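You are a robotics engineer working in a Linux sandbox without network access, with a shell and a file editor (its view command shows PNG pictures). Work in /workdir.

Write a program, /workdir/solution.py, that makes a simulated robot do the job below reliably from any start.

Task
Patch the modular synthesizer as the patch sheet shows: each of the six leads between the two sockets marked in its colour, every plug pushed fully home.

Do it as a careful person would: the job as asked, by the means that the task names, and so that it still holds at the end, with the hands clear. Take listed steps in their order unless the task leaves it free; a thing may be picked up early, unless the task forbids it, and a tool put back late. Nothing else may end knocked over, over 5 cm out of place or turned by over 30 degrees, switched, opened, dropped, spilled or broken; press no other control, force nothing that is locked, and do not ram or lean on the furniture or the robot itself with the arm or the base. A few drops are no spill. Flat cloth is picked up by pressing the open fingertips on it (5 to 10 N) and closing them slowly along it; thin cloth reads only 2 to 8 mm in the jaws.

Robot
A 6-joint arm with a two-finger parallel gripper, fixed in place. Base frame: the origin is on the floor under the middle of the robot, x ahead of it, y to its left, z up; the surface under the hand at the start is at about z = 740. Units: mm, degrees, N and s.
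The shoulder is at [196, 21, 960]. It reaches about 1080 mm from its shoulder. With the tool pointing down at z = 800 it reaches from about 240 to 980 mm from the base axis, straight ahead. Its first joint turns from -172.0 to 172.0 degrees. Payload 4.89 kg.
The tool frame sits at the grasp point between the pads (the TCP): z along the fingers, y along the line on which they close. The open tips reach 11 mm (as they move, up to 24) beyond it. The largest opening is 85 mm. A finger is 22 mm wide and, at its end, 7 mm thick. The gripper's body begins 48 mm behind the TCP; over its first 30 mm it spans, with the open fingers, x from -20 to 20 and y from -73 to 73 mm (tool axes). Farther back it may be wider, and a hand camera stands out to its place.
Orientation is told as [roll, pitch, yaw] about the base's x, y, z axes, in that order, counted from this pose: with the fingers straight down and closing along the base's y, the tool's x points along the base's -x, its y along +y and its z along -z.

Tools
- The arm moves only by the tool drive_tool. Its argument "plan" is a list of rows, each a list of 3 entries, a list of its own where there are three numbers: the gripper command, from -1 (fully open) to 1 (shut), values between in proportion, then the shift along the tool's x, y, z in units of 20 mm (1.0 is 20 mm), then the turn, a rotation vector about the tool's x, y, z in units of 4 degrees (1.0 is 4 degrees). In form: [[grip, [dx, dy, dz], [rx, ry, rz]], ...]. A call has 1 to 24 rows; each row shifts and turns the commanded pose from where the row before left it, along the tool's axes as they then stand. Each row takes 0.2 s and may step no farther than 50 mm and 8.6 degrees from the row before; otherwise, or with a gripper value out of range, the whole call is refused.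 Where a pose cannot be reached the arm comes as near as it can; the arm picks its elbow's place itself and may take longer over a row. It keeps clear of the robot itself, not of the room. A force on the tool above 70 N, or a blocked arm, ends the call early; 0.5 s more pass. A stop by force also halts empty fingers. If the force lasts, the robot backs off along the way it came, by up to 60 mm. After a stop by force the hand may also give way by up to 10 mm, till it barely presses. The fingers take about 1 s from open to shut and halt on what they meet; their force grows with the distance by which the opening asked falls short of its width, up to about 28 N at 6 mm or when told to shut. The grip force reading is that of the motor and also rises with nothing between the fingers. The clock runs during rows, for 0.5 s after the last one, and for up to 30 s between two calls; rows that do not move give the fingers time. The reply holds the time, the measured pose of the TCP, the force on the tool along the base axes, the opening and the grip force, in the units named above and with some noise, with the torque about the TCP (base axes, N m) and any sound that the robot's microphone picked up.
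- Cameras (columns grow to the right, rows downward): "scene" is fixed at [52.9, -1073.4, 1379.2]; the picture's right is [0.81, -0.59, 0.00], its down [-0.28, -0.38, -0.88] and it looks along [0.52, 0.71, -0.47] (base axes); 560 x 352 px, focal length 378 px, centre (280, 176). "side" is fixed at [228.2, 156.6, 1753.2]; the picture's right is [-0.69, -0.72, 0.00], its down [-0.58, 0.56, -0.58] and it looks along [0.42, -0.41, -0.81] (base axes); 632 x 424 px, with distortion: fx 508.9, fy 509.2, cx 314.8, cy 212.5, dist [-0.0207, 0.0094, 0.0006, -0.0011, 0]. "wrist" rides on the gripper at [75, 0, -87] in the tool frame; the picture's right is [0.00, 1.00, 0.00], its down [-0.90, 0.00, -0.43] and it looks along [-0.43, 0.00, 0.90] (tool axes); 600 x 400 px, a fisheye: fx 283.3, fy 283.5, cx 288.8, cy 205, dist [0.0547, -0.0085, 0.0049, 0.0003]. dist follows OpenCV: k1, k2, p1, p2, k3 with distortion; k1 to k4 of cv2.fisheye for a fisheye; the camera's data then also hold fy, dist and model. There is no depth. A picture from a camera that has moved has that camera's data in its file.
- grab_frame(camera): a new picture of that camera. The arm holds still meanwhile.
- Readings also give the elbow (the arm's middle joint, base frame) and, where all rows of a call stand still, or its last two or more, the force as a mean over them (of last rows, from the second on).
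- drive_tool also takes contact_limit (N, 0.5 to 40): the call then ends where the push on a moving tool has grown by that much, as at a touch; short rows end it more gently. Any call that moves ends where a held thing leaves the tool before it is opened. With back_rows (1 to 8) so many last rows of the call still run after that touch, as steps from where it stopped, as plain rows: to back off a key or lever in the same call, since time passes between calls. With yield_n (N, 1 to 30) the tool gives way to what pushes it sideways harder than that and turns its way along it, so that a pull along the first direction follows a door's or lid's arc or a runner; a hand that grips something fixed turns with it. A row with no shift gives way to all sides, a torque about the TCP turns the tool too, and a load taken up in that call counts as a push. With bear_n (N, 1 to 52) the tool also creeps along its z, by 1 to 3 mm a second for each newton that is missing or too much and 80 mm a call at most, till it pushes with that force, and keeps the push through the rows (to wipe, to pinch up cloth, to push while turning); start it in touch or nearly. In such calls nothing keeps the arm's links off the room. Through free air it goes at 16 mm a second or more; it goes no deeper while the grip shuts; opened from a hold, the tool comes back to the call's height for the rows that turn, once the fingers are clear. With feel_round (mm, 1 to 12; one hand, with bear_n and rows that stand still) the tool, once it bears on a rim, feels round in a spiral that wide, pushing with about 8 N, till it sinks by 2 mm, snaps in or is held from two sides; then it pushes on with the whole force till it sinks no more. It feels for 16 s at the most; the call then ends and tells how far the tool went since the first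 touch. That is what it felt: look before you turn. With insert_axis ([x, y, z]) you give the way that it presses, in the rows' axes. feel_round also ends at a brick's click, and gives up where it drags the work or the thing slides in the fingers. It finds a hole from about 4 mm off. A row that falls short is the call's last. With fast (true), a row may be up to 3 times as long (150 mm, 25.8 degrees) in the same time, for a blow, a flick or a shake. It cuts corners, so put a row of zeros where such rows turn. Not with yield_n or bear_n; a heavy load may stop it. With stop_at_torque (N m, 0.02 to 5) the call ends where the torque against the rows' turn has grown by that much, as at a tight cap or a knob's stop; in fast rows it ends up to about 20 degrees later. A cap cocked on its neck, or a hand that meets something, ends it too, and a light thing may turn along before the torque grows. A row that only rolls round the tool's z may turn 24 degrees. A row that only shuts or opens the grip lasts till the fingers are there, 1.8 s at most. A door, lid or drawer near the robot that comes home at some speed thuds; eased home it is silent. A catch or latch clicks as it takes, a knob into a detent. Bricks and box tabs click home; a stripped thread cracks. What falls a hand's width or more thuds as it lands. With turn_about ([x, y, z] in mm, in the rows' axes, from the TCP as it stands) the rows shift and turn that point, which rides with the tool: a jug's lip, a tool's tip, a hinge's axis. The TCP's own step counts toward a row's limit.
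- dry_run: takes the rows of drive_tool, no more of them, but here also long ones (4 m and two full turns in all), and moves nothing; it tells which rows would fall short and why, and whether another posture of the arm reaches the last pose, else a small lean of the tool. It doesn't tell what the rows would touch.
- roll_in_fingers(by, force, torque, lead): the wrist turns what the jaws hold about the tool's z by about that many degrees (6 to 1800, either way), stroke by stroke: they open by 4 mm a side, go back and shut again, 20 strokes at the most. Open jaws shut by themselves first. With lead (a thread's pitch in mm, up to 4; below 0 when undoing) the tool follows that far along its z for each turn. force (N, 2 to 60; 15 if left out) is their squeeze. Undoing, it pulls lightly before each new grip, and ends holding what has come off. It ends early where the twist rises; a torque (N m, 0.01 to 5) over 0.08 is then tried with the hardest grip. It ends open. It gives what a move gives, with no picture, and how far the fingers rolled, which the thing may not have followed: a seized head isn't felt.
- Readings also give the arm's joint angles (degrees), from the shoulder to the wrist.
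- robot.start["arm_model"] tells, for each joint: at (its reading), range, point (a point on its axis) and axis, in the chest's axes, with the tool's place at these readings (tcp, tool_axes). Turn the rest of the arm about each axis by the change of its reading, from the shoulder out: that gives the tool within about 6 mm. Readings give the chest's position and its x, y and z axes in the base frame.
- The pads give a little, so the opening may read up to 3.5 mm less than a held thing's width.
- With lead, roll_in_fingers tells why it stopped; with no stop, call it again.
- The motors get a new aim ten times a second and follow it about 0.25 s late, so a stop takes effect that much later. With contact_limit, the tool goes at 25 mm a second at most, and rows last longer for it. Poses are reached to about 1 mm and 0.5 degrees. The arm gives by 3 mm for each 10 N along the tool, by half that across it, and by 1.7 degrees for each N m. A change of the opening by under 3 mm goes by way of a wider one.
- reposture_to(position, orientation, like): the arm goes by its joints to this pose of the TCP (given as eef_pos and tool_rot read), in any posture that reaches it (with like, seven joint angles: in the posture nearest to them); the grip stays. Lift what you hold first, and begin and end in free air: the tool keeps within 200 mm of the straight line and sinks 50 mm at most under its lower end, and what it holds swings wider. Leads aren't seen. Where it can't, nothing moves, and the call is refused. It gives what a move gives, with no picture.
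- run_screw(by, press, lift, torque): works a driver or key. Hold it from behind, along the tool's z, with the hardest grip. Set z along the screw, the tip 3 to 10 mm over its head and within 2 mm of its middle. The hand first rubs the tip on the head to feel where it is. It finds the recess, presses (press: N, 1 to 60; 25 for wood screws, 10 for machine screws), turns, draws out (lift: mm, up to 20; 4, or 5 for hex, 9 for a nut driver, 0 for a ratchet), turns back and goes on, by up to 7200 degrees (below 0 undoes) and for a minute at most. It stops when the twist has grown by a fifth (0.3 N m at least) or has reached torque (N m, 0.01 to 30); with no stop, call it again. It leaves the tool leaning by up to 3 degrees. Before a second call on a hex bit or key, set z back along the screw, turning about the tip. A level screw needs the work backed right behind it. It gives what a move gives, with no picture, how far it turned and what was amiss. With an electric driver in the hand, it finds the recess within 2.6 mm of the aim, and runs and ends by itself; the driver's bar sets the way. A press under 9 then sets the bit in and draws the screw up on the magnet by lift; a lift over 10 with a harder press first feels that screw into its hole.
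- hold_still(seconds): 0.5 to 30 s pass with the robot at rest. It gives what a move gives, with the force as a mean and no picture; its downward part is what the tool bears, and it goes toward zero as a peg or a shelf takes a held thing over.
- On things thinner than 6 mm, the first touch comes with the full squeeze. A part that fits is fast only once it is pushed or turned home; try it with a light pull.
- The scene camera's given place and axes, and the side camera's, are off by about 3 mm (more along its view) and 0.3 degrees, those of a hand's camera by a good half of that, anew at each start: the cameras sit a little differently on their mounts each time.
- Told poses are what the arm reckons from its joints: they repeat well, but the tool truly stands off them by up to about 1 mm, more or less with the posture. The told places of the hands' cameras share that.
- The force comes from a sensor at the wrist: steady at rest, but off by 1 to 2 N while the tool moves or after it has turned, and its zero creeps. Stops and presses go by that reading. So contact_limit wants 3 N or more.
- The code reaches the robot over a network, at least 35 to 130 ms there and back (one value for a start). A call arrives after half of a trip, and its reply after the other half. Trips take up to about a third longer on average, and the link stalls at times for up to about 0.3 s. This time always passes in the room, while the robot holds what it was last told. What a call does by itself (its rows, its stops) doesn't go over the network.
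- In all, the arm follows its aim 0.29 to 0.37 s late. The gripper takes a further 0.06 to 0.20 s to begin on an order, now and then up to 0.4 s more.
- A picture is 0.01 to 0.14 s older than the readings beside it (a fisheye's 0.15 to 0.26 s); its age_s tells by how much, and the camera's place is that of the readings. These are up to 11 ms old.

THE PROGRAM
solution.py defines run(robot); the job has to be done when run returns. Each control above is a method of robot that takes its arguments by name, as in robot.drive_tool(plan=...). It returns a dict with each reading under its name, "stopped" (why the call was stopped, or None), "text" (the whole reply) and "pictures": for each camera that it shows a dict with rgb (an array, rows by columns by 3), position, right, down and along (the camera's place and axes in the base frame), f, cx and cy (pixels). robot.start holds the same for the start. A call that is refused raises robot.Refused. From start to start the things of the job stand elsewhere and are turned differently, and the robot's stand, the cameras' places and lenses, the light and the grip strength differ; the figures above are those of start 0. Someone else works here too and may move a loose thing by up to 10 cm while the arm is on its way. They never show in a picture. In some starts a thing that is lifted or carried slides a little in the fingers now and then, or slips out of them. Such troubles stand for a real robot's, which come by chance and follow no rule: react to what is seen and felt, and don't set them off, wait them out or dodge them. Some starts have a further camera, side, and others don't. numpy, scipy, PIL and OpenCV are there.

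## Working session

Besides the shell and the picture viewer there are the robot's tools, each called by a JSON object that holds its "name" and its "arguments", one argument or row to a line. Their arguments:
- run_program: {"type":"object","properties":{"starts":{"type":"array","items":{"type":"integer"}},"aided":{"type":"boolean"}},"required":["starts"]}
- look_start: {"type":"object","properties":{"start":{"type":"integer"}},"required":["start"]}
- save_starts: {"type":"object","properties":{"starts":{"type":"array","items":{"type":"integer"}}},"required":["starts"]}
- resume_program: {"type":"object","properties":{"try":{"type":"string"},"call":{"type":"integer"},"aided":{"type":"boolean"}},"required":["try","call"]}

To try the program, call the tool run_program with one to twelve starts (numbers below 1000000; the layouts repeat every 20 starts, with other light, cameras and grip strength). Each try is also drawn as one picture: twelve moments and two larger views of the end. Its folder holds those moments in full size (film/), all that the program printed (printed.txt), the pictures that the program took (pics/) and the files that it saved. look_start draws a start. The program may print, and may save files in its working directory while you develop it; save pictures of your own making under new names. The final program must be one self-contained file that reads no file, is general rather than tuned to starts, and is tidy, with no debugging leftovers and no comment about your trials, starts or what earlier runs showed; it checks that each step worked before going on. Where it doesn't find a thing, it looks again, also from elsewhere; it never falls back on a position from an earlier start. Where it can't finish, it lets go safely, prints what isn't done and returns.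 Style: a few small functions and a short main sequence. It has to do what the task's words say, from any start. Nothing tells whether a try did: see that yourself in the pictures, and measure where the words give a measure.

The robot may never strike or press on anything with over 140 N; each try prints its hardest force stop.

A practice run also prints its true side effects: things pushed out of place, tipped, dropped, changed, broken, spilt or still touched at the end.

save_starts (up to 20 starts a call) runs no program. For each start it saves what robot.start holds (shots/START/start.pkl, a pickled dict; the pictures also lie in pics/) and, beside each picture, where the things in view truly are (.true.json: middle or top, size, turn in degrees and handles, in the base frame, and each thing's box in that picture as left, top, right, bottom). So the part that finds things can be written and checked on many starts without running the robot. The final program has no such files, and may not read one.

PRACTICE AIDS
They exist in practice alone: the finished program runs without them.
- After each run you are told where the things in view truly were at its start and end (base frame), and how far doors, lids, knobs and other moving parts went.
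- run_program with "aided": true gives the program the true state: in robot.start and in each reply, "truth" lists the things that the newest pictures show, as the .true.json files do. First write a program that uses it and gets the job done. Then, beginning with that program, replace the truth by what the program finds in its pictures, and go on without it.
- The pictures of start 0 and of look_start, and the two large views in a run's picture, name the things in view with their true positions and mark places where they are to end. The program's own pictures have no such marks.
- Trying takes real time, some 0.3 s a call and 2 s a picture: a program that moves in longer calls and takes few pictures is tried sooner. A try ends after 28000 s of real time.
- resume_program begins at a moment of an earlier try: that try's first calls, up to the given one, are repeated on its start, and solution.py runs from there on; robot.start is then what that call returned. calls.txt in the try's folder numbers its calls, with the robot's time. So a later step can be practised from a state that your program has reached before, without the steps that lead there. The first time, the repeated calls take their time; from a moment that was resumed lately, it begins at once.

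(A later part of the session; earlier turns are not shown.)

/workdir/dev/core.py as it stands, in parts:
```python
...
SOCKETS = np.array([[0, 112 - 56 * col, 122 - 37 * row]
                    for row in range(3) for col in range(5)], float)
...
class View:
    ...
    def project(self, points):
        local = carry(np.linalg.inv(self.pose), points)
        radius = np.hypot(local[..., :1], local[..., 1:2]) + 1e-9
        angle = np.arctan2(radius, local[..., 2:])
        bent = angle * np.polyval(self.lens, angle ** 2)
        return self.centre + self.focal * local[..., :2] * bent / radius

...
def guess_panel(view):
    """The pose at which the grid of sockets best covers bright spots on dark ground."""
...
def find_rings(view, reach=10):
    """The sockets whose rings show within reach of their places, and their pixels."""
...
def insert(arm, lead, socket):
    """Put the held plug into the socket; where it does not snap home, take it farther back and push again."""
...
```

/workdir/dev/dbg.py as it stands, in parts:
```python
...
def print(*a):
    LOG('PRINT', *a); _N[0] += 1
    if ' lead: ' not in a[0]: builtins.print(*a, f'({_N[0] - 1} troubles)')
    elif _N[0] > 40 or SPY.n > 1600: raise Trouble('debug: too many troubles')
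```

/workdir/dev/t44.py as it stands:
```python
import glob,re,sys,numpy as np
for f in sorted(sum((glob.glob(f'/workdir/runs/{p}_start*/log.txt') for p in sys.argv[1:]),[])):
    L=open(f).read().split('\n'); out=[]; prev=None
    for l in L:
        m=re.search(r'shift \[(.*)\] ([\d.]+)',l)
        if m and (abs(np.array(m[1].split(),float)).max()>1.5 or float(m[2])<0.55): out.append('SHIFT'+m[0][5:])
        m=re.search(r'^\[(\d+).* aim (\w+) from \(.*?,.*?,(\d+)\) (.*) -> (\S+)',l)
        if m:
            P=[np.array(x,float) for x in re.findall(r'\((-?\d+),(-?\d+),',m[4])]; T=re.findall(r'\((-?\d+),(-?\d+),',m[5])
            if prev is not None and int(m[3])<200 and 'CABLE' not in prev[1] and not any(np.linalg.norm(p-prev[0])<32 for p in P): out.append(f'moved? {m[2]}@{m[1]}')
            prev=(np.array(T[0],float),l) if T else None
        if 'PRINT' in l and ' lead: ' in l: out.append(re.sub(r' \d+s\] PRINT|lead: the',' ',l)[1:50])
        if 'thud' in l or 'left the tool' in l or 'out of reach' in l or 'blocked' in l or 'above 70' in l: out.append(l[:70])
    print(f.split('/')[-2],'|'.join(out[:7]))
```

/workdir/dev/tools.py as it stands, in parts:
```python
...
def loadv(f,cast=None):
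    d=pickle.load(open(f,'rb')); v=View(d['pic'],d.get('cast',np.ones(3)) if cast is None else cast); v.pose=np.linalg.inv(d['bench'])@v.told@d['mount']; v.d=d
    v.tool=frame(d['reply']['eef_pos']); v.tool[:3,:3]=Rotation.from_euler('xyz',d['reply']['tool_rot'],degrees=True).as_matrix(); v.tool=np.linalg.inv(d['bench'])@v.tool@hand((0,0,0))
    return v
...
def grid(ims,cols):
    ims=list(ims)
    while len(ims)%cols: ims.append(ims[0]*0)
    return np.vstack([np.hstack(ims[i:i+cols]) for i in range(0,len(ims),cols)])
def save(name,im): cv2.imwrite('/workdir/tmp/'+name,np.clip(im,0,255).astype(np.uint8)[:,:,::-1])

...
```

```bash
cd /workdir; python3 dev/t44.py 029 | awk 'NF>1' | cut -c1-250; grep -h -B4 'PRINT.* lead:' runs/029_*/log.txt | cut -c1-140; cat > dev/t52.py <<'E'
from tools import *
ims=[]
for r in sys.argv[1:]:
    fs=sorted(glob.glob('/workdir/runs/'+r.replace('_','_start')+'/v*.pkl'),key=lambda f:int(f.split('/v')[-1][:-4]))
    for f in fs[-3:]:
        v=loadv(f); px=v.project(SOCKETS); c=np.int32(px.mean(0)); ims.append(cv2.resize(v.rgb[c[1]-80:c[1]+70,c[0]-135:c[0]+135][::-1,::-1],(405,225),interpolation=cv2.INTER_CUBIC))
save('a.png',grid(ims,3))
E
python3 dev/t52.py 029_305 029_312 029_319 029_321; python3 - <<'E'
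import sys; sys.path.insert(0,'/workdir/dev')
from tools import *
for d in sorted(glob.glob('/workdir/runs/029_*')):
    o=[]
    for f in sorted(glob.glob(d+'/v*.pkl'))[:6]:
        v=loadv(f)
        if np.allclose(v.d['bench'],np.eye(4)):
            b=guess_panel(v); v.pose=np.linalg.inv(b)@v.told; o.append(len(find_rings(v).sockets))
    print(d[-3:],o,end=' ')
E
```

```text
029_start305 222  yellow   plug sits badly in the fingers
029_start312 305  green   lead was caught or slipped away|324  green   lead was caught or slipped away
029_start314 SHIFT [0.2 1.7 0.4] 0.9
[205 474s] aim yellow from (-138,-19,161) (-132,-4,72°)0.98 (-164,30,84°)0.98 -> (-136,-17,72°) c1
[208 481s] took 12.9 0.3 0.0
[217 505s] landing -110
[222 519s] held yellow tip [-1.9, -0.3, 9.7] pitch 16.1 contrast 0.41 open 12.9 
[222 519s] PRINT yellow lead: the plug sits badly in the fingers
--
[296 640s] aim green from (-119,-270,320) (-76,-154,20°)0.99 (-90,-116,20°)0.97 -> (-103,-121,20°) c1
[299 644s] aim green from (-102,-120,161) (-86,-116,20°)1.00 (-72,-154,20°)0.99 -> (-99,-121,20°) c2
[302 650s] took 12.8 -0.0 0.7
[305 661s]     [] stopped in row 3: the force on the tool changed by as much as was asked; the commanded pose now lies on the row's line, as
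[305 661s] PRINT green lead: the lead was caught or slipped away
--
[318 685s] aim green from (-134,-166,160) (-70,-152,12°)0.95 (-82,-136,0°)0.91 -> (-124,-164,12°) CABLE c22
[320 690s]     [] stopped in row 6: the force on the tool changed by as much as was asked; the commanded pose now lies on the row's line, as
[321 691s] took 3.2 4.3 3.6
[324 700s]     [] stopped in row 2: the force on the tool changed by as much as was asked; the commanded pose now lies on the row's line, as
[324 700s] PRINT green lead: the lead was caught or slipped away
303 [9, 15] 305 [11, 15] 312 [13, 15] 313 [15, 15] 314 [14, 15] 315 [15, 15] 316 [14, 15] 318 [0, 10, 15] 319 [15, 15] 320 [0, 12, 15] 321 [15, 15] 322 [15, 15] 
```

View /workdir/tmp/a.png

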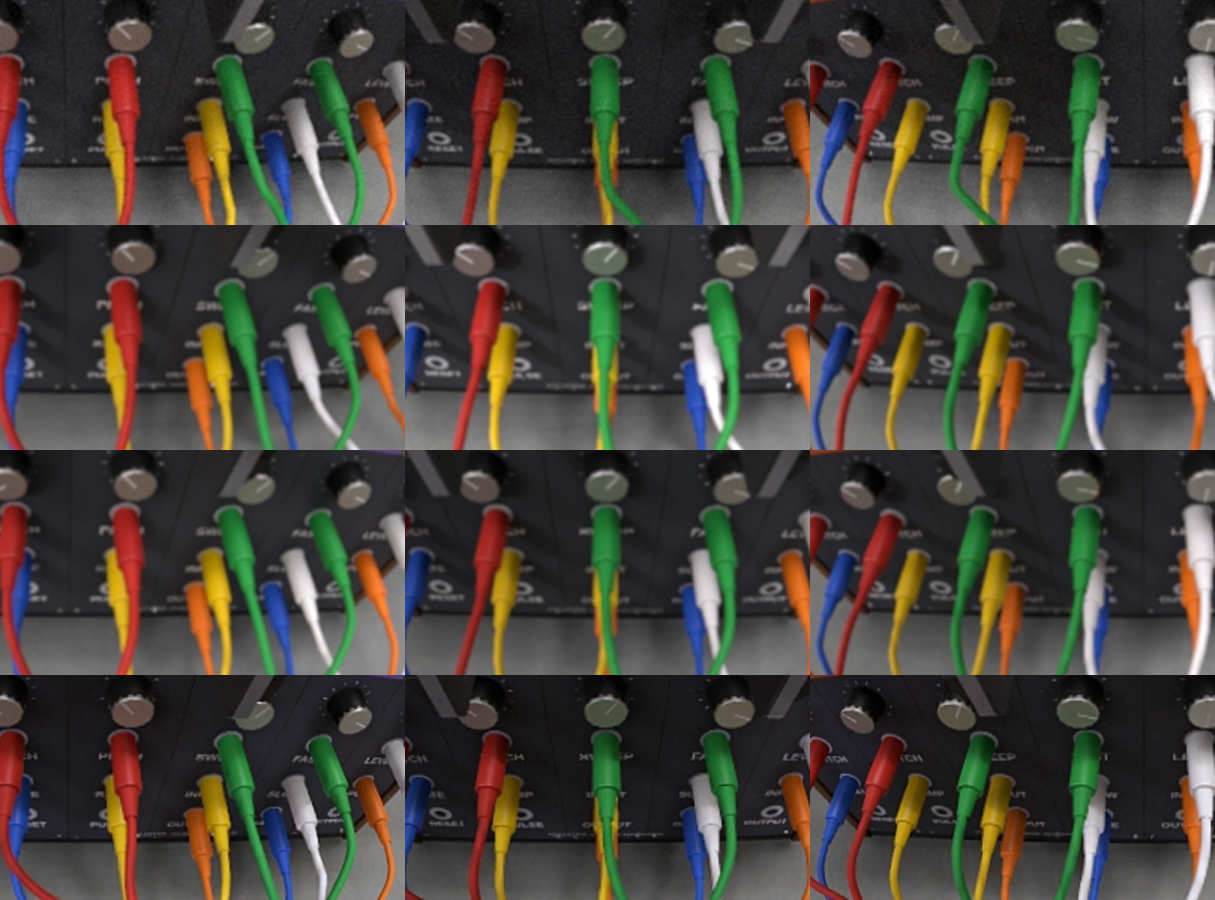

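```bash
cd /workdir && cat dev/final.sh && sh dev/final.sh; wc solution.py && grep -n -i "debug\|pickle\|open(" solution.py; python3 -c "import solution"; python3 -m pyflakes solution.py 2>&1 | head; sed -n 1,330p solution.py
```

```text
#!/bin/bash
grep -v 'DEBUG' /workdir/dev/core.py > /workdir/solution.py
  906  5065 40568 solution.py
python3.13: No module named pyflakes
"""Patch the modular synthesizer as its patch sheet shows.

The hand's camera finds the panel, reads the sheet and charts the leads on the table.
Each lead is lifted by one plug till it hangs free, its far plug is set down on clear
table, and the two plugs are pushed in till they snap.  A last look checks all sockets.

Work is planned in the bench frame: origin on the table under the middle of the
panel, x into the panel, y to the left, z up.  Units are mm, degrees and N.
"""
from collections import namedtuple
from itertools import combinations, permutations, product

import cv2
import numpy as np
from scipy.optimize import differential_evolution, least_squares, minimize
from scipy.spatial import ConvexHull
from scipy.spatial.transform import Rotation

# The sockets row by row from the top left, and the leads' hues as (middle, half width).
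SOCKETS = np.array([[0, 112 - 56 * col, 122 - 37 * row]
                    for row in range(3) for col in range(5)], float)
HUES = {"red": (2, 9), "orange": (26, 9), "yellow": (51, 9), "green": (130, 25), "blue": (224, 15)}
TABLE_HEIGHT = 740


class Trouble(Exception):
    """A step did not work."""


# ---------------------------------------------------------------- geometry

def frame(position=(0, 0, 0), heading=0, pitch=0):
    """A pose whose x axis has this heading and rises by this pitch."""
    pose = np.eye(4)
    pose[:3, :3] = Rotation.from_euler("yz", [-pitch, heading], degrees=True).as_matrix()
    pose[:3, 3] = position
    return pose


def hand(position, heading=0, tilt=0):
    """A tool pose with the fingers down, tilted forward along the heading."""
    return frame(position, heading, tilt) @ np.diag([-1.0, 1, -1, 1])


def screw(values):
    """The pose of a shift and a rotation vector."""
    pose = frame(values[:3])
    pose[:3, :3] = Rotation.from_rotvec(values[3:], degrees=True).as_matrix()
    return pose


def carry(pose, points):
    return np.asarray(points, float) @ pose[:3, :3].T + pose[:3, 3]


def shifted(pose, x=0, y=0, z=0):
    return frame((x, y, z)) @ pose


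def lattice(origin, down, right, rows, cols):
    """Points origin + row * down + col * right."""
    return (np.asarray(origin, float) + np.multiply.outer(rows, down)[:, None]
            + np.multiply.outer(cols, right)[None])


def unit(vectors):
    return vectors / np.linalg.norm(vectors, axis=-1, keepdims=True)


def ramp(values, none, full):
    return np.clip((values - none) / (full - none), 0, 1)


def blur(image, sigma):
    return cv2.GaussianBlur(image, (0, 0), sigma)


class View:
    """A picture of the hand's fisheye camera, with the camera's pose."""

    def __init__(self, picture, cast):
        rgb, clipped = picture["rgb"] / cast, ramp(np.float32(picture["rgb"]), 242, 252)
        self.rgb = np.float32(rgb + clipped * (rgb.max(2, keepdims=True) - rgb))
        self.clipped, self.brightest = clipped.max(2), 255 / float(min(cast))
        self.focal = np.array([picture["f"], picture["fy"]])
        self.centre = np.array([picture["cx"], picture["cy"]])
        self.lens = np.r_[picture["dist"][::-1], 1]
        self.told = frame(picture["position"])
        self.told[:3, :3] = np.transpose([picture[k] for k in ("right", "down", "along")])
        self.pose = self.told

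    def project(self, points):
        local = carry(np.linalg.inv(self.pose), points)
        radius = np.hypot(local[..., :1], local[..., 1:2]) + 1e-9
        angle = np.arctan2(radius, local[..., 2:])
        bent = angle * np.polyval(self.lens, angle ** 2)
        return self.centre + self.focal * local[..., :2] * bent / radius

    def sample(self, image, points):
        pixels = self.project(points).astype(np.float32)
        return cv2.remap(image, pixels, None, cv2.INTER_LINEAR)

    def hsv(self):
        return cv2.split(cv2.cvtColor(blur(self.rgb, 0.7), cv2.COLOR_RGB2HSV))

    def by_hue(self, hue, strength):
        """The share of this strength that falls to each lead's hue.  Clipping turns orange to yellow."""
        shares = {colour: strength * ramp(abs((hue - middle + 180) % 360 - 180), width + 7, width)
                  for colour, (middle, width) in HUES.items()}
        bleached = shares["yellow"] * self.clipped * ramp(blur(shares["orange"], 4), 0.03, 0.08)
        return {**shares, "orange": shares["orange"] + bleached, "yellow": shares["yellow"] - bleached}

    def tints(self):
        """For each lead's colour, how strongly each pixel shows it."""
        hue, saturation, value = self.hsv()
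        value /= np.median(value[:len(value) // 2])
        return {"white": value * (1 - saturation), **self.by_hue(hue, value * saturation)}

    def masks(self):
        """For each lead's colour, the pixels that show it on the table, with the glare on it."""
        def sharp(strength, weakest):
            return ramp(strength / cv2.dilate(strength, np.ones((5, 5))).clip(weakest), 0.3, 0.75)

        hue, saturation, value = self.hsv()
        level = np.median(value[:len(value) // 2])
        table = cv2.medianBlur(np.uint8(np.where(value > 0.55 * level, value, level).clip(1, 255)), 61)
        table = np.float32(table)
        bright = sharp(value / table - 1, (self.brightest / table - 1).clip(0.12, 0.3))
        vivid = np.maximum(saturation * value / (value + 15), self.clipped * ramp(saturation, 0.03, 0.17) / 2)
        masks = self.by_hue(hue, sharp(vivid, 0.45))
        lit = np.maximum(bright, self.clipped * ramp(value / table, 1.03, 1.08))
        around = np.array([blur(mask * lit, 3) for mask in masks.values()])
        glares = lit * ramp(saturation, 0.5, 0.35) * ramp(2 * around - around.sum(0), 0.05, 0.15)
        masks = {colour: np.maximum(masks[colour], glare) for colour, glare in zip(masks, glares)}
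        return {"white": bright * ramp(saturation, 0.25, 0.15), **masks}


# --------------------------------------------------------------------- arm

class Arm:
    """Moves the tool and takes pictures, in the bench frame once that is known."""

    def __init__(self, robot):
        self.robot, self.reply = robot, robot.start
        self.bench, self.mount, self.cast = np.eye(4), np.eye(4), np.ones(3)
        self.goal, self.width, self.heard = self.pose, 85, ""
        self.first_survey = None   # the view against which the panel's place is checked
        self.berth = None          # where the thing in the hand can be put down

    @property
    def pose(self):
        pose = frame(self.reply["eef_pos"])
        pose[:3, :3] = Rotation.from_euler("xyz", self.reply["tool_rot"], degrees=True).as_matrix()
        return np.linalg.inv(self.bench) @ pose @ hand((0, 0, 0))

    def rows(self, poses, step, turn_step):
        """Rows of at most these steps that lead through the poses in straight lines."""
        rows = []
        for start, end in zip([self.goal, *poses], poses):
            change = np.linalg.inv(start) @ end
            turn = Rotation.from_matrix(change[:3, :3]).as_rotvec(degrees=True)
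            count = int(max(np.linalg.norm(change[:3, 3]) / step, np.linalg.norm(turn) / turn_step)) + 1
            for i in range(count):
                shift = Rotation.from_rotvec(-turn * i / count, degrees=True).apply(change[:3, 3])
                rows.append([1 - self.width / 42.5, (shift / count / 20).tolist(), (turn / count / 4).tolist()])
        return rows

    def reaches(self, *poses):
        return "fall short" not in self.robot.dry_run(plan=self.rows(poses, 2000, 100))["text"]

    def move(self, *poses, step=45, rest=0, batch=24, **options):
        """Go through the poses and rest for some rows; tell whether the way was free."""
        rows = self.rows(poses, step, 8) + rest * [[1 - self.width / 42.5, [0, 0, 0], [0, 0, 0]]]
        self.goal = poses[-1] if poses else self.goal
        for first in range(0, len(rows), batch):
            self.reply = self.robot.drive_tool(plan=rows[first:first + batch], **options)
            self.heard += self.reply["text"].partition("heard")[2]
            if self.reply["stopped"] or "out of reach" in self.reply["text"]:
                self.goal = self.pose
                return False
        if rest > 1:
            self.goal = self.pose
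        return True

    def go(self, *poses, **options):
        if not self.move(*poses, **options):
            raise Trouble(f"the arm was stopped ({self.reply['stopped'] or 'out of reach'})")

    def ease(self, *poses):
        """Move, but stop at a light pull.  The calls are short, as the force drifts while the tool turns."""
        return self.move(*poses, batch=3, contact_limit=7)

    def grip(self, width):
        self.width = width
        self.move(rest=1)
        return self.reply["opening"]

    def look(self):
        view = View(self.robot.grab_frame(camera="wrist")["pictures"]["wrist"], self.cast)
        view.pose = np.linalg.inv(self.bench) @ view.told @ self.mount
        return view

    def set_bench(self, bench):
        self.goal = np.linalg.inv(bench) @ self.bench @ self.goal
        self.bench = bench


# ------------------------------------------------------------------- panel

Rings = namedtuple("Rings", "view sockets pixels")


def guess_panel(view):
    """The pose at which the grid of sockets best covers bright spots on dark ground."""
    grey = blur(view.rgb.min(2), 1.3) / np.median(view.rgb)
    ground = cv2.morphologyEx(grey, cv2.MORPH_OPEN, np.ones((13, 13)))
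    spots = np.minimum(grey - ground, 0.35) * (ground < 0.65)
    steps = np.arange(-1000, 1000, 3.0)
    eye = view.pose[:2, 3]
    columns = sum(view.sample(spots, lattice((*eye, TABLE_HEIGHT + z), (1, 0, 0), (0, 1, 0), steps, steps))
                  for z in SOCKETS[::5, 2])
    cells = np.argwhere(columns > 0.4 * columns.max())
    best = -np.inf, None
    for heading in range(0, 360, 2):
        ahead, left = frame(heading=heading)[:2, :2].T

        def at(y):
            index = np.rint(cells + left * y / 3).astype(int).clip(0, len(steps) - 1)
            return columns[index[:, 0], index[:, 1]]

        marks = np.array([at(y) - (at(y - 17) + at(y + 17)) / 2 for y in SOCKETS[:5, 1]])
        score = (marks.mean(0) + marks.min(0)) * (steps[cells] @ ahead > 0)
        if score.max() > best[0]:
            best = score.max(), frame((*eye + steps[cells[score.argmax()]], TABLE_HEIGHT), heading)
    return best[1]


def find_rings(view, reach=10):
    """The sockets whose rings show within reach of their places, and their pixels."""
    steps = np.arange(-10, 10.1, 0.5)
    radius = np.hypot(*np.meshgrid(steps, steps))
    ring = blur(np.float32((radius > 3.7) & (radius < 8)), max(1.0, np.linalg.norm(view.pose[:3, 3]) / 200))
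    steps = np.arange(-10 - reach, 10.1 + reach, 0.5)
    sockets, places = [], []
    for socket in SOCKETS:
        patch = view.sample(view.rgb, lattice(socket, (0, 0, 1), (0, 1, 0), steps, steps))
        match = cv2.matchTemplate(patch.mean(2), ring, cv2.TM_CCOEFF_NORMED)
        _, score, _, (i, j) = cv2.minMaxLoc(match)
        if score > 0.85 and 0 < min(i, j) and max(i, j) < 4 * reach:
            y, z = [k + (a - c) / (a - 2 * b + c) / 2
                    for k, (a, b, c) in ((i, match[j, i - 1:i + 2]), (j, match[j - 1:j + 2, i]))]
            sockets.append(socket)
            places.append(socket + (0, y / 2 - reach, z / 2 - reach))
    return Rings(view, np.reshape(sockets, (-1, 3)), view.project(np.reshape(places, (-1, 3))))


def fit_bench(arm, sightings):
    """Fit the bench frame and the camera's seat on its mount to all rings seen."""
    def poses(x):
        return arm.bench @ frame(x[:3], x[3]), screw(x[4:])

    def misfit(x):
        bench, mount = poses(x)
        errors = [x[4:7] / 4, x[7:] * 2.5]
        for view, sockets, pixels in sightings:
            view.pose = np.linalg.inv(bench) @ view.told @ mount
            errors.append((view.project(sockets) - pixels).ravel())
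        return np.concatenate(errors)

    bench, arm.mount = poses(least_squares(misfit, np.zeros(10), loss="soft_l1").x)
    arm.set_bench(bench)


def sight_panel(arm, *way):
    """Go this way and look; return the panel's likely pose and the rings that bear it out."""
    arm.move(*way, rest=3)
    view = arm.look()
    bench = guess_panel(view)
    view.pose = np.linalg.inv(bench) @ view.told
    return bench, find_rings(view)


def find_panel(arm):
    """Look round over the table till a part of the panel shows, then face it to see all five columns."""
    def bearing():
        return np.degrees(np.arctan2(arm.goal[1, 3], arm.goal[0, 3]))

    for end in sorted(range(-60, 41, 20), key=lambda end: abs(end - bearing())):
        arc = [frame(heading=angle) @ hand((500, 0, 1130)) for angle in np.linspace(bearing(), end, 4)]
        bench, rings = sight_panel(arm, *arc, frame(heading=end) @ hand((500, 0, 1080), 0, 42))
        if len(rings.sockets) >= 9:
            bench, rings = sight_panel(arm, bench @ hand((-130, 0, 280), 0, 38))
            if len(rings.sockets) >= 13:
                return bench, rings
    raise Trouble("the synthesizer's panel was not found")


def locate_panel(arm):
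    """Find the panel, measure it from several sides, and take the camera's colour cast from the table."""
    bench, *sightings = find_panel(arm)
    arm.set_bench(bench)
    fit_bench(arm, sightings)
    for pose in (hand((-90, 0, 260), 0, 8), hand((-80, -80, 150), 25, 35),
                 hand((-60, 0, 130), 0, 50), hand((-80, 80, 150), -25, 35)):
        arm.move(pose, rest=3)
        sightings.append(find_rings(arm.look()))
        fit_bench(arm, sightings)
    view = sightings[1].view
    table = lattice((-160, -150, 0), (5, 0, 0), (0, 5, 0), range(25), range(60))
    grey = np.median(view.sample(view.rgb, table), (0, 1))
    arm.cast = grey / grey.mean()


def panel_face(view, shift=(0, 0, 0), step=1.5, half_width=135):
    """The detail on the panel's face, if the panel has moved by this shift (x, y, turn)."""
    heights, places = np.arange(25, 200, step), np.arange(-half_width, half_width, step)
    face = carry(frame((*shift[:2], 0), shift[2]), lattice((0, 0, 0), (0, 0, 1), (0, 1, 0), heights, places))
    patch = view.sample(view.rgb, face)
    patch = blur(np.log(patch.clip(10, 3 * np.median(patch) + 10)), 1)
    return patch - cv2.blur(patch, (9, 9))


def panel_shift(view, first):
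    """How far the panel has moved over the table since the first view."""
    def unlikeness(shift):
        return -cv2.matchTemplate(panel_face(view, shift), fine, cv2.TM_CCOEFF_NORMED).item()

    def slide(x, turn):
        match = cv2.matchTemplate(panel_face(view, (x, 0, turn), 3, 255), coarse, cv2.TM_CCOEFF_NORMED)
        return match.max(), *carry(frame((x, 0, 0), turn), (0, 3 * match.argmax() - 120, 0))[:2], turn
```

```bash
cd /workdir && sed -n 330,640p solution.py
```

```text
        return match.max(), *carry(frame((x, 0, 0), turn), (0, 3 * match.argmax() - 120, 0))[:2], turn

    fine, coarse = panel_face(first), panel_face(first, step=3)
    rough = max(slide(x, turn) for x in range(-108, 109, 6) for turn in range(-27, 28, 3))[1:]
    fits = [minimize(unlikeness, start, method="Nelder-Mead", tol=0.02,
                     options={"initial_simplex": start + 2 * np.eye(4, 3)}) for start in ((0, 0, 0), rough)]
    best = min(fits, key=lambda fit: fit.fun)
    if best.fun > -0.25:
        raise Trouble("the panel is no longer in sight")
    return frame((*best.x[:2], 0), best.x[2])


# ------------------------------------------------------------------- sheet

# The sockets as drawn on the sheet that leans on top of the cabinet.
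MARKS = carry(frame((84.5, 0, 355.7), 0, -20), 1.056 * (SOCKETS - SOCKETS.mean(0)))


def read_marks(view):
    """The two sockets of each colour whose marks stand out on the sheet."""
    patch = {}
    for colour, tint in view.tints().items():
        discs = cv2.morphologyEx(tint, cv2.MORPH_OPEN, np.ones((7, 7)))
        scores = view.sample(cv2.dilate(discs, np.ones((5, 5))), MARKS[None])[0]
        first, second, third = np.argsort(-scores)[:3]
        if scores[third] < 0.75 * scores[second]:
            patch[colour] = {int(first), int(second)}
    return patch


def read_sheet(arm):
    for x, y in ((-110, 0), (-80, 30), (-80, -30)):
        arm.move(hand((x, y, 470), 0, 50), rest=3)
        patch = read_marks(arm.look())
        if len(set().union(*patch.values())) == 12:
            return patch
    raise Trouble("the patch sheet could not be read")


def is_above(socket, other):
    return socket < other and socket % 5 == other % 5


def working_order(patch):
    """The colours in an order that fills each column from below, as the hand comes from above."""
    def awkwardness(order):
        sockets = [socket for colour in order for socket in patch[colour]]
        covered = sum(is_above(*pair) for pair in combinations(sockets, 2))
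        return covered, [SOCKETS[list(patch[colour]), 2].sum() for colour in order]

    return min(permutations(sorted(patch)), key=awkwardness)


# ------------------------------------------------------------------- table

# Boxes round the cabinet, its knobs and plugs, and the sheet; and round the gripper, in tool axes.
SYNTHESIZER = np.array([[(0, -152, 0), (200, 152, 204)], [(-48, -122, 40), (0, 122, 168)],
                        [(28, -210, 200), (190, 210, 350)], [(80, -210, 350), (190, 210, 495)]])
OPEN_GRIPPER = np.array([[(-20, 38, -60), (14, 75, 13)], [(-20, -75, -60), (14, -38, 13)],
                         [(-20, -75, -70), (22, 75, -42)]])
CORNER = -410 - 600j
TABLE = lattice((CORNER.real, CORNER.imag, 5), (1, 0, 0), (0, 1, 0), range(760), range(1200))


def open_sight(view, tool):
    """The pixels in which neither the synthesizer nor the gripper hides the table."""
    seen = np.ones(view.rgb.shape[:2], np.float32)
    grid = np.array(list(product(np.linspace(0, 1, 7), repeat=3)))
    for pose, boxes in ((np.eye(4), SYNTHESIZER), (tool, OPEN_GRIPPER)):
        for low, high in boxes:
            points = carry(pose, low + grid * (high - low))
            points = points[(points - view.pose[:3, 3]) @ view.pose[:3, 2] > 0]
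            if len(points):
                cv2.fillConvexPoly(seen, cv2.convexHull(np.int32(view.project(points).round())), 0)
    return seen


class Chart:
    """The table as one view shows it, in cells of 1 mm.  A place on it is x + iy."""

    def __init__(self, view, tool):
        tints, seen = view.masks(), open_sight(view, tool)
        layers = view.sample(np.dstack(list(tints.values())) * seen[..., None], TABLE)
        self.things = layers.sum(2).clip(0, 1)
        bulky = cv2.morphologyEx(np.uint8(self.things > 0.4), cv2.MORPH_OPEN, np.ones((15, 15)))
        _, labels, stats, _ = cv2.connectedComponentsWithStats(bulky)
        free = np.uint8(abs(TABLE[..., 1]) < 490)
        for label in 1 + np.flatnonzero(stats[1:, cv2.CC_STAT_AREA] > 3000):
            cv2.fillConvexPoly(free, cv2.convexHull(cv2.findNonZero(np.uint8(labels == label))), 0)
        self.room = cv2.distanceTransform(free, cv2.DIST_L2, 5).clip(0, 1000)
        x, y, z = (view.pose[:3, 3] - TABLE).T
        self.near = free * (np.hypot(x, 1.6 * y) < 1.45 * z).T
        self.hidden = 1 - view.sample(seen, TABLE)
        self.leads = dict(zip(tints, cv2.split(layers)))

    @staticmethod
    def at(layer, places):
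        cells = np.rint(places - CORNER)
        return layer[cells.real.astype(int).clip(0, layer.shape[0] - 1),
                     cells.imag.astype(int).clip(0, layer.shape[1] - 1)]

    def probe(self, layer, places, ways, ahead, aside):
        """The layer's mean at these distances ahead of the places and to both sides of them."""
        offsets = np.add.outer(ahead, np.outer(aside, (1j, -1j))).ravel()
        return sum(self.at(layer, places + ways * offset) for offset in offsets) / len(offsets)

    def find(self, colour, pattern, least, spacing):
        """Poses on the table at which the colour shows this pattern, the best first."""
        sure, maybe = self.leads[colour], self.leads[colour] + self.hidden
        places = CORNER + np.argwhere((sure * self.near)[::2, ::2] > 0.4) @ (2, 2j)
        headings = np.arange(-180, 180, 4)
        ways = np.exp(1j * np.radians(headings))
        scores = sum(weight * self.probe(sure if weight > 0 else maybe, places[:, None], ways, ahead, aside)
                     for weight, ahead, aside in pattern)
        found = []
        while scores.max(initial=0) > least:
            i, j = np.unravel_index(scores.argmax(), scores.shape)
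            found.append(frame((places[i].real, places[i].imag, 0), headings[j]))
            scores[abs(places - places[i]) < spacing] = 0
        return found

    def crowding(self, colour, pose, radius, opening):
        """A cost for what lies on a lead of this radius, under the fingers beside it, and round about."""
        place, way, edge = complex(*pose[:2, 3]), complex(*pose[:2, 0]), radius + 3.5
        over = self.probe(self.things - self.leads[colour], place, way, range(-20, 9, 2), (0, 3))
        beside = self.probe(self.things, place, way, range(-14, 9, 3), np.linspace(edge, opening / 2 + 6, 5))
        about = self.probe(self.things, place, way, range(-48, 49, 4), (edge + 1, edge + 4))
        return 200 * max(over, 0) + 60 * beside + 15 * about


# Patterns are (weight, distances ahead, distances aside), from a barrel's middle or a cable.
PLUG_PATTERN = [(0.6, range(-14, 15, 4), [4.5]), (0.3, range(-12, 13, 6), [0]), (0.1, range(-50, -19, 6), [1]),
                (-0.6, (21, 25, 31, 39), (2, 4.5, 7, 11)), (-0.2, (50, 56), (0, 3, 7)),
                (-0.2, range(-12, 13, 8), [10]), (-0.2, range(-36, -23, 4), [6.5])]
CABLE_PATTERN = [(1, range(-9, 10, 3), [0]), (-1, (-8, 0, 8), [6])]


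def rim(x, radius):
    angles = np.linspace(0, 2 * np.pi, 16, endpoint=False)
    return np.c_[np.full(16, x), radius * np.cos(angles), radius * np.sin(angles)]


# A plug's outline and the tool's pose on it.  Its frame sits where the pin leaves the barrel, x along the pin.
BARREL, SLEEVE = np.r_[rim(0, 6.5), rim(-32, 6.5)], np.r_[rim(-18, 6.1), rim(-46, 3.1)]
GRASP = hand((-29.8, 0, 19.6), 0, 35)


def fit_plug(view, colour, guess, spread):
    """The plug's pose within spread of the guess whose outline shows best, and the contrast there."""
    def pose(x):
        return guess @ frame((-16, 0, 0)) @ screw(x * spread) @ frame((16, 0, 0))

    def outside(x, pixels):
        hulls = [ConvexHull(view.project(carry(pose(x), part))).equations for part in (BARREL, SLEEVE)]
        return np.min([(np.float32(hull) @ pixels).max(0) for hull in hulls], 0)

    def contrast(x):
        distance = outside(x, pixels)
        edge = distance * np.exp(-np.minimum(distance ** 2, 50) / 3)
        inner, outer = (-edge).clip(1e-9), edge.clip(1e-9)
        return values @ (inner / inner.sum() - outer / outer.sum())

    tint = view.tints()[colour]
    rows, cols = np.indices(tint.shape).reshape(2, -1)
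    pixels = np.float32([cols, rows, np.ones_like(rows)])
    near = outside(np.zeros(6), pixels) < 22
    pixels, values = pixels[:, near], tint.ravel()[near]
    values = values / max(np.percentile(values, 90), 0.5)
    best = differential_evolution(lambda x: 0.05 * x @ x - contrast(x), [(-1, 1)] * 6, x0=np.zeros(6),
                                  popsize=6, maxiter=40, tol=0.001, polish=False, seed=0).x
    return pose(best), contrast(best)


# --------------------------------------------------------------- clearance

def chain(start, end, radius, count):
    """Spheres (x, y, z, radius) in a row."""
    centres = np.linspace(start, end, count, axis=-2)
    return np.concatenate([centres, np.full_like(centres[..., :1], radius)], -1)


# Spheres round the fingers, the gripper's body and the camera, in tool axes.
FINGER = np.concatenate([chain((x, *start), (x, *end), 8, 4) for x in (-5, 5) for start, end in
                         (((15, 16), (22, -8)), ((39, -14), (59, -54)), ((59, -54), (32, -68)))])
HAND = np.concatenate([FINGER, FINGER * (1, -1, 1, 1), chain((0, 0, -85), (0, 0, -262), 42, 7),
                       chain((80, -8, -97), (80, 8, -97), 22, 2), [(-35, 0, -100, 24)]])


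def arm_spheres(arm, poses):
    """Spheres that cover the hand, wrist and forearm at these tool poses, and which are in reach."""
    joints = np.array(arm.robot.start["arm_model"]["point"]) + arm.robot.start["chest position"]
    shoulder = carry(np.linalg.inv(arm.bench), joints[0])
    along = poses[:, :3, 2]
    wrist = poses[:, :3, 3] - 242 * along
    x, y, _ = (wrist - shoulder).T
    swing = np.arctan2(y, x) - np.arcsin(134 / np.maximum(np.hypot(x, y), 134))
    left = np.stack([-np.sin(swing), np.cos(swing), 0 * swing], 1)
    out = unit(np.cross(along, left))
    knee = wrist - 100 * out
    end = knee - 127 * left
    span = np.linalg.norm(end - shoulder, axis=1, keepdims=True)
    back = unit(shoulder - end)
    bend = np.arccos(np.clip((392 ** 2 + span ** 2 - 425 ** 2) / (2 * 392 * span), -1, 1))
    elbow = end + 392 * (back * np.cos(bend) + np.cross(left, back) * np.sin(bend))
    gripper = np.tile(HAND, (len(poses), 1, 1))
    gripper[..., :3] = np.einsum("nij,sj->nsi", poses[:, :3, :3], HAND[:, :3]) + poses[:, None, :3, 3]
    spheres = np.concatenate([gripper, chain(wrist, knee - 15 * out, 44, 5),
                              chain(knee, end - 35 * left, 50, 6), chain(end, elbow, 76, 10)], 1)
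    unwound = ((poses[:, :3, 0] * out).sum(1) < 0.95) & (poses[:, 1, 1] > -0.87)
    return spheres, (np.hypot(x, y) > 260) & (span[:, 0] < 805) & unwound


def clearance(arm, chart, poses):
    """The arm's least distance from the synthesizer and bulky things; none if out of reach."""
    spheres, reachable = arm_spheres(arm, np.array(poses))
    centres, radii = spheres[..., :3], spheres[..., 3]
    gaps = [np.linalg.norm(centres - centres.clip(low, high), axis=-1) for low, high in SYNTHESIZER]
    gaps.append(np.hypot(chart.at(chart.room, centres @ (1, 1j, 0)), (centres[..., 2] - 120).clip(0)))
    return (np.min(gaps, 0) - radii).min() if reachable.all() else -np.inf


# -------------------------------------------------------------- picking up

Hold = namedtuple("Hold", "cost grasp opening plug for_plugging")


class Lead:
    """What is known of one lead."""

    def __init__(self, colour, sockets):
        self.colour, self.sockets, self.plugged = colour, sockets, set()
        self.side = 1        # it is laid out to the left (1) or to the right (-1)
        self.landings = []   # headings along which it has been laid out
        self.tries = []      # places at which the hand has gone for it

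    def next_socket(self, side):
        return max(self.sockets - self.plugged, key=lambda socket: (side * SOCKETS[socket, 1], socket))


def aloof(pose):
    """The nearest pose in the free space before the panel."""
    return shifted(pose, min(0, -120 - pose[0, 3]), 0, max(0, 190 - pose[2, 3]))


def route(start, end):
    """The way to a pose; if it is far, facing ahead through the free space before the panel."""
    first, last = aloof(start), aloof(end)
    turns_far = start[:3, 1] @ end[:3, 1] < -0.5
    turns_backward = start[1, 1] + end[1, 1] < 0 and start[0, 1] * end[0, 1] < 0
    if turns_far or turns_backward:
        return [first, hand((first + last)[:3, 3] / 2, 0, 20), last, end]
    return [end] if np.linalg.norm((end - start)[:2, 3]) < 80 else [first, last, end]


def travel(arm, pose, **options):
    arm.go(*route(arm.goal, pose), **options)


def survey(arm):
    """Follow the panel if it has moved, and chart the table before it."""
    arm.width = 85
    for _ in range(4):
        travel(arm, hand((-160, 0, 320)), rest=3)
        view = arm.look()
        arm.first_survey = arm.first_survey or view
        shift = panel_shift(view, arm.first_survey)
        if abs(carry(shift, SOCKETS) - SOCKETS).max() < 1.2:
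            return Chart(view, arm.pose)
        arm.set_bench(arm.bench @ shift)
    raise Trouble("the panel does not keep its place")


def hover(grasp):
    """The pose from which the hand comes down to a grasp: above it and away from the sheet."""
    x, y = grasp[:2, 3]
    return shifted(grasp, 0, np.sign(y) * np.clip(290 - abs(y), 0, 50) * ramp(x, -60, 0), 135)


def is_over(arm, grasp):
    change = np.linalg.inv(arm.goal) @ hover(grasp)
    return np.linalg.norm(change[:3, 3]) < 25 and np.trace(change) > 3.85


def plugging_holds(chart, colour, middle):
    """Holds on a plug with which it can be plugged in; the fingers open wide if it lies alone."""
    alone = chart.crowding(colour, middle, 6.5, 40) < 1.5
    for skew in (0, 10, -10, 20, -20):
        turned, opening = middle @ frame((0, 0, 6.5), skew), 30 if alone else 18 + abs(skew) / 2
        cost = chart.crowding(colour, turned, 6.5, opening) + abs(skew) / 10 + abs(middle[1, 3]) / 100
        yield Hold(cost, turned @ frame((16, 0, 0)) @ GRASP, opening, middle @ frame((16, 0, 6.5)), True)


def lifting_holds(chart, colour, spot, to_plug):
    """Holds on a plug, or on cable this far from one, by which the lead can be laid elsewhere."""
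    radius, plug = (2, None) if to_plug else (6.5, spot @ frame((16, 0, 6.5)))
    for heading, skew in product((0, 180), (0, 22, -22, 45, -45)):
        turned, opening = spot @ frame(heading=heading + skew), 18 + abs(skew) * (0.35 if to_plug else 0.7)
        cost = 20 + chart.crowding(colour, turned, radius, opening) + abs(skew) / 15 + to_plug / 30
        for tilt in (0, 15, 30, 45):
            grasp = turned @ hand((-11 + tilt / 4, 0, 0), 0, tilt) @ frame((-11, 0, -24))
            yield Hold(cost + tilt / 40 - turned[0, 0] / 2, grasp, opening, plug, False)


def holds(chart, lead):
    """All holds on a lead; it is only laid elsewhere while both plugs are loose."""
    plugs = chart.find(lead.colour, PLUG_PATTERN, 0.73, 15)[:2 - len(lead.plugged)]
    for middle in plugs:
        yield from plugging_holds(chart, lead.colour, middle)
    for spot in [] if lead.plugged else plugs + chart.find(lead.colour, CABLE_PATTERN, 0.5, 12):
        to_plug = min((np.linalg.norm((spot - middle)[:3, 3]) for middle in plugs), default=200)
        if not 0 < to_plug < 45:
```

```bash
cd /workdir && sed -n 640,910p solution.py
```

```text
        if not 0 < to_plug < 45:
            yield from lifting_holds(chart, lead.colour, spot, to_plug)


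def choose_hold(arm, chart, lead, loyalty):
    """The best hold that the arm gets at, favouring those right under the hand."""
    def tries(hold):
        return sum(np.linalg.norm(hold.grasp[:2, 3] - place) < 18 for place in lead.tries)

    def accessible(grasp):
        way_up = np.linspace(shifted(grasp, z=20), hover(grasp), 4)
        return (clearance(arm, chart, [grasp, *way_up]) > 6
                and arm.reaches(*route(arm.goal, hover(grasp)), grasp))

    options = [hold for hold in holds(chart, lead) if hold.cost < 50 and tries(hold) < 2]
    options.sort(key=lambda hold: hold.cost + 8 * tries(hold) - loyalty * is_over(arm, hold.grasp))
    return next((hold for hold in options if accessible(hold.grasp)), None)


def aim(arm, lead):
    """Hover over the best hold in sight, and return it as seen from there."""
    wanted = []
    try:
        for loyalty in (3, 3, 6, 12, 24):
            view = arm.look()
            chart = Chart(view, arm.pose)
            hold = choose_hold(arm, chart, lead, loyalty)
            if hold is None:
                return None
            wanted = [hold.grasp[:2, 3]]
            if not is_over(arm, hold.grasp):
                travel(arm, hover(hold.grasp), rest=2)
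            elif hold := confirm(view, lead, hold):
                return hold
            else:
                lead.tries += wanted
    finally:
        lead.tries += wanted


def confirm(view, lead, hold):
    """The hold as a close view corrects it; none if its plug does not show there."""
    if hold.plug is None:
        return hold
    plug, contrast = fit_plug(view, lead.colour, hold.plug @ frame((-3, 0, 0)), (12, 4, 0, 0, 0, 8))
    return hold._replace(grasp=plug @ np.linalg.inv(hold.plug) @ hold.grasp) if contrast > 0.26 else None


def search(arm, lead, chart):
    """Look over the table for a hold on a lead, first on the side where the chart shows it."""
    side = 1 if (chart.leads[lead.colour] * chart.near * TABLE[..., 1]).sum() > 0 else -1
    for x, y, z in ((-120, 270, 320), (-160, 0, 320), (-120, -270, 320), (-20, 330, 280), (-20, -330, 280)):
        pose = hand((x, y * side, z))
        if clearance(arm, chart, [pose]) > 0 and arm.reaches(*route(arm.goal, pose)):
            travel(arm, pose, rest=2)
            if hold := aim(arm, lead):
                return hold


def take(arm, lead, hold):
    """Come down to the table, shut the fingers on the lead and raise it."""
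    arm.width = hold.opening
    arm.go(shifted(hold.grasp, z=20), step=25)
    arm.move(shifted(hold.grasp, z=-0.5), step=4, contact_limit=8)
    arm.berth = hold.grasp
    thickness, short = arm.grip(0), (arm.pose - hold.grasp)[2, 3]
    if not (1 < thickness < 9 if hold.plug is None else 11.5 < thickness < 13.8 and short < 4.8):
        raise Trouble("the fingers missed the lead")
    draw(arm, shifted(hold.grasp, z=20), hover(hold.grasp))


def draw(arm, *poses):
    """Carry a lead so gently that the arm stops if it is caught somewhere."""
    if not arm.ease(*poses):
        raise Trouble("the lead was caught or slipped away")


def free_hand(arm):
    """Put down what the hand holds, and open it."""
    if arm.width > 0:
        return
    place = arm.berth
    if arm.reply["opening"] > 2 and np.linalg.norm((arm.goal - place)[:3, 3]) > 25:
        way = [hover(place)] if arm.goal[2, 3] > hover(place)[2, 3] else []
        arm.ease(*way, shifted(place, z=20), shifted(place, z=3))
    arm.grip(max(22, arm.reply["opening"] + 6))
    if arm.goal[2, 3] < 130:
        arm.move(shifted(arm.goal, z=20), hover(arm.goal), step=25)


# ------------------------------------------------------------- plugging in

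def before(socket, side):
    """The pose before the panel from which a plug goes to its socket."""
    return frame((-56, np.clip(SOCKETS[socket, 1] + 28 * side, -84, 84), 168)) @ GRASP


def spare_place(side):
    return hand((-230, -40 * side, 28), -80 * side, 35)


def landings(lead, chart):
    """Lines from the panel along which a lead's hanging end can be laid, with a cost for what lies there."""
    litter = chart.things + chart.hidden - chart.leads[lead.colour]
    for side, angle in product((1, -1), range(70, 151, 10)):
        y, heading = before(lead.next_socket(side), side)[1, 3], side * angle
        way = np.exp(1j * np.radians(heading))
        cost = 100 * chart.probe(litter, complex(-150, y), way, range(110, 250, 4), range(2, 50, 4))
        cost += sum(4 * ramp(abs(heading - earlier), 40, 0) for earlier in lead.landings)
        yield cost + abs(angle - 110) / 20 - side * y / 60, heading, frame((-150, y, 0), heading)


def lay_out(arm, lead, chart):
    """Lift a loose lead till it hangs clear of the others, and set its far plug down on free table."""
    y = arm.goal[1, 3]
    draw(arm, hand((-130, y, 300), 0, 20), hand((-130, np.clip(y, -250, 250), 500), 0, 20))
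    for _, heading, line in sorted(landings(lead, chart)):
        touch = hand(carry(line, (280, 0, 390)) + (60, 0, 0), 0, 20)
        way = [hand((-130, touch[1, 3], 500), 0, 20), shifted(touch, z=110), touch]
        far_plug = line @ frame((180, 0, 6.5)) @ GRASP
        berth = spare_place(np.sign(heading))
        if (clearance(arm, chart, [*way[1:], far_plug]) > 15
                and arm.reaches(*way, far_plug) and arm.reaches(*way, hover(berth), berth)):
            break
    else:
        raise Trouble("there is no room to lay the lead out")
    lead.side, lead.tries, arm.berth = np.sign(heading), [], berth
    lead.landings.append(heading)
    arm.go(*way[:2], step=25, rest=8)
    arm.go(touch, step=15)


def line_up(arm, lead, socket):
    """See how the plug sits in the fingers; return the tool's pose with the plug home."""
    arm.go(before(socket, lead.side), step=15, rest=2)
    plug, contrast = fit_plug(arm.look(), lead.colour, arm.pose @ np.linalg.inv(GRASP), (0, 3, 8, 0, 20, 2))
    if contrast < 0.24 or abs(plug[2, 0]) > 0.2 or not 11.5 < arm.reply["opening"] < 13.8:
        raise Trouble("the plug sits badly in the fingers")
    return frame(SOCKETS[socket]) @ np.linalg.inv(plug) @ arm.pose


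def push_home(arm, home):
    """Push the held plug on till it snaps, and let go of it; tell whether it snapped."""
    arm.heard = ""
    for beyond in (5, 7, 9, 11):
        free = arm.move(shifted(home, beyond), step=4, contact_limit=25)
        if "snap" in arm.heard or not free:
            break
    arm.move(arm.pose)
    arm.grip(26)
    return "snap" in arm.heard


def insert(arm, lead, socket):
    """Put the held plug into the socket; where it does not snap home, take it farther back and push again."""
    for lift in (0, 0, 1.5, -1.5):
        home = shifted(line_up(arm, lead, socket), z=lift)
        arm.go(shifted(home, -56, 0, 168 - SOCKETS[socket, 2]), shifted(home, -42), step=25)
        if arm.move(shifted(home, -22), step=1.7, contact_limit=7):
            break
        arm.go(shifted(home, -56), step=15)
    else:
        raise Trouble("the pin did not find its socket")
    snapped = push_home(arm, home)
    if not snapped:
        arm.go(shifted(arm.goal, -7), step=4)
        arm.grip(0)
        snapped = push_home(arm, home)
    if snapped:
        lead.plugged.add(socket)
    arm.go(arm.goal @ frame((0, 0, -60)), step=20)
    if not snapped:
        unplug(arm, lead, socket)
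        raise Trouble("the plug did not snap home")


def unplug(arm, lead, socket):
    grasp = frame(SOCKETS[socket]) @ GRASP
    arm.width = 26
    travel(arm, grasp @ frame((0, 0, -100)))
    arm.go(grasp @ frame((0, 0, -25)), step=25)
    arm.move(grasp, contact_limit=8)
    arm.grip(0)
    arm.berth = spare_place(lead.side)
    lead.plugged.discard(socket)
    arm.go(shifted(grasp, -45), step=5)
    arm.go(shifted(grasp, -60), shifted(grasp, -60, 0, 168 - SOCKETS[socket, 2]), step=25)


def advance(arm, lead):
    """Take the next step with a lead: plug in one end, or lay it where that can be done."""
    chart = survey(arm)
    hold = search(arm, lead, chart)
    if hold:
        take(arm, lead, hold)
    elif lead.plugged:
        unplug(arm, lead, *lead.plugged)
    else:
        raise Trouble("no hold on the lead was found")
    if lead.plugged:
        draw(arm, aloof(arm.goal), before(lead.next_socket(lead.side), lead.side))
    else:
        lay_out(arm, lead, chart)
    if hold is None or hold.for_plugging:
        insert(arm, lead, lead.next_socket(lead.side))


def patch_lead(arm, lead):
    for _ in range(10):
        if lead.plugged == lead.sockets:
            return
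        try:
            advance(arm, lead)
        except Trouble as trouble:
            print(f"{lead.colour} lead: {trouble}")
        free_hand(arm)


# ---------------------------------------------------------------- checking

def inspect(arm, leads):
    """Look along the panel; return the sockets at whose face no view shows the right plug."""
    faulty = set().union(*(lead.sockets for lead in leads))
    survey(arm)
    for y in (84, 0, -84):
        travel(arm, hand((-50, y, 210), 0, 10), rest=2)
        view = arm.look()
        tints = view.tints()
        for lead in leads:
            shown = view.sample(cv2.erode(tints[lead.colour], np.ones((5, 5))), SOCKETS[None] - (3, 0, 0))[0]
            faulty -= {socket for socket in lead.plugged if shown[socket] > np.median(shown) + 0.2}
    return faulty


def clear_sockets(arm, leads, faulty):
    """Take out the plugs in and above the faulty sockets, so that these can be patched anew."""
    for lead in reversed(leads):
        for socket in sorted(lead.plugged):
            if any(socket == other or is_above(socket, other) for other in faulty):
                unplug(arm, lead, socket)
                free_hand(arm)


def patch_all(arm, leads):
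    faulty = set()
    for _ in range(3):
        clear_sockets(arm, leads, faulty)
        for lead in leads:
            patch_lead(arm, lead)
        faulty = inspect(arm, leads)
        arm.move(hand((-200, arm.goal[1, 3], 300)))
        if not faulty:
            return
    left = [lead.colour for lead in leads if lead.sockets & faulty]
    raise Trouble("these leads are not patched: " + ", ".join(left))


def run(robot):
    arm = Arm(robot)
    try:
        locate_panel(arm)
        patch = read_sheet(arm)
        patch_all(arm, [Lead(colour, patch[colour]) for colour in working_order(patch)])
        print("All six leads are patched.")
    except (Trouble, robot.Refused) as trouble:
        print(f"The job is not done: {trouble}.")
        free_hand(arm)
```

```bash
cd /workdir && awk 'length>110{print FILENAME": "FNR": "length}' solution.py; cp solution.py dev/final_v8.py; md5sum solution.py
```

```text
solution.py: 165: 112
solution.py: 461: 111
solution.py: 472: 111
abf2cc52feec98a10612b7237aaf1a25  solution.py
```

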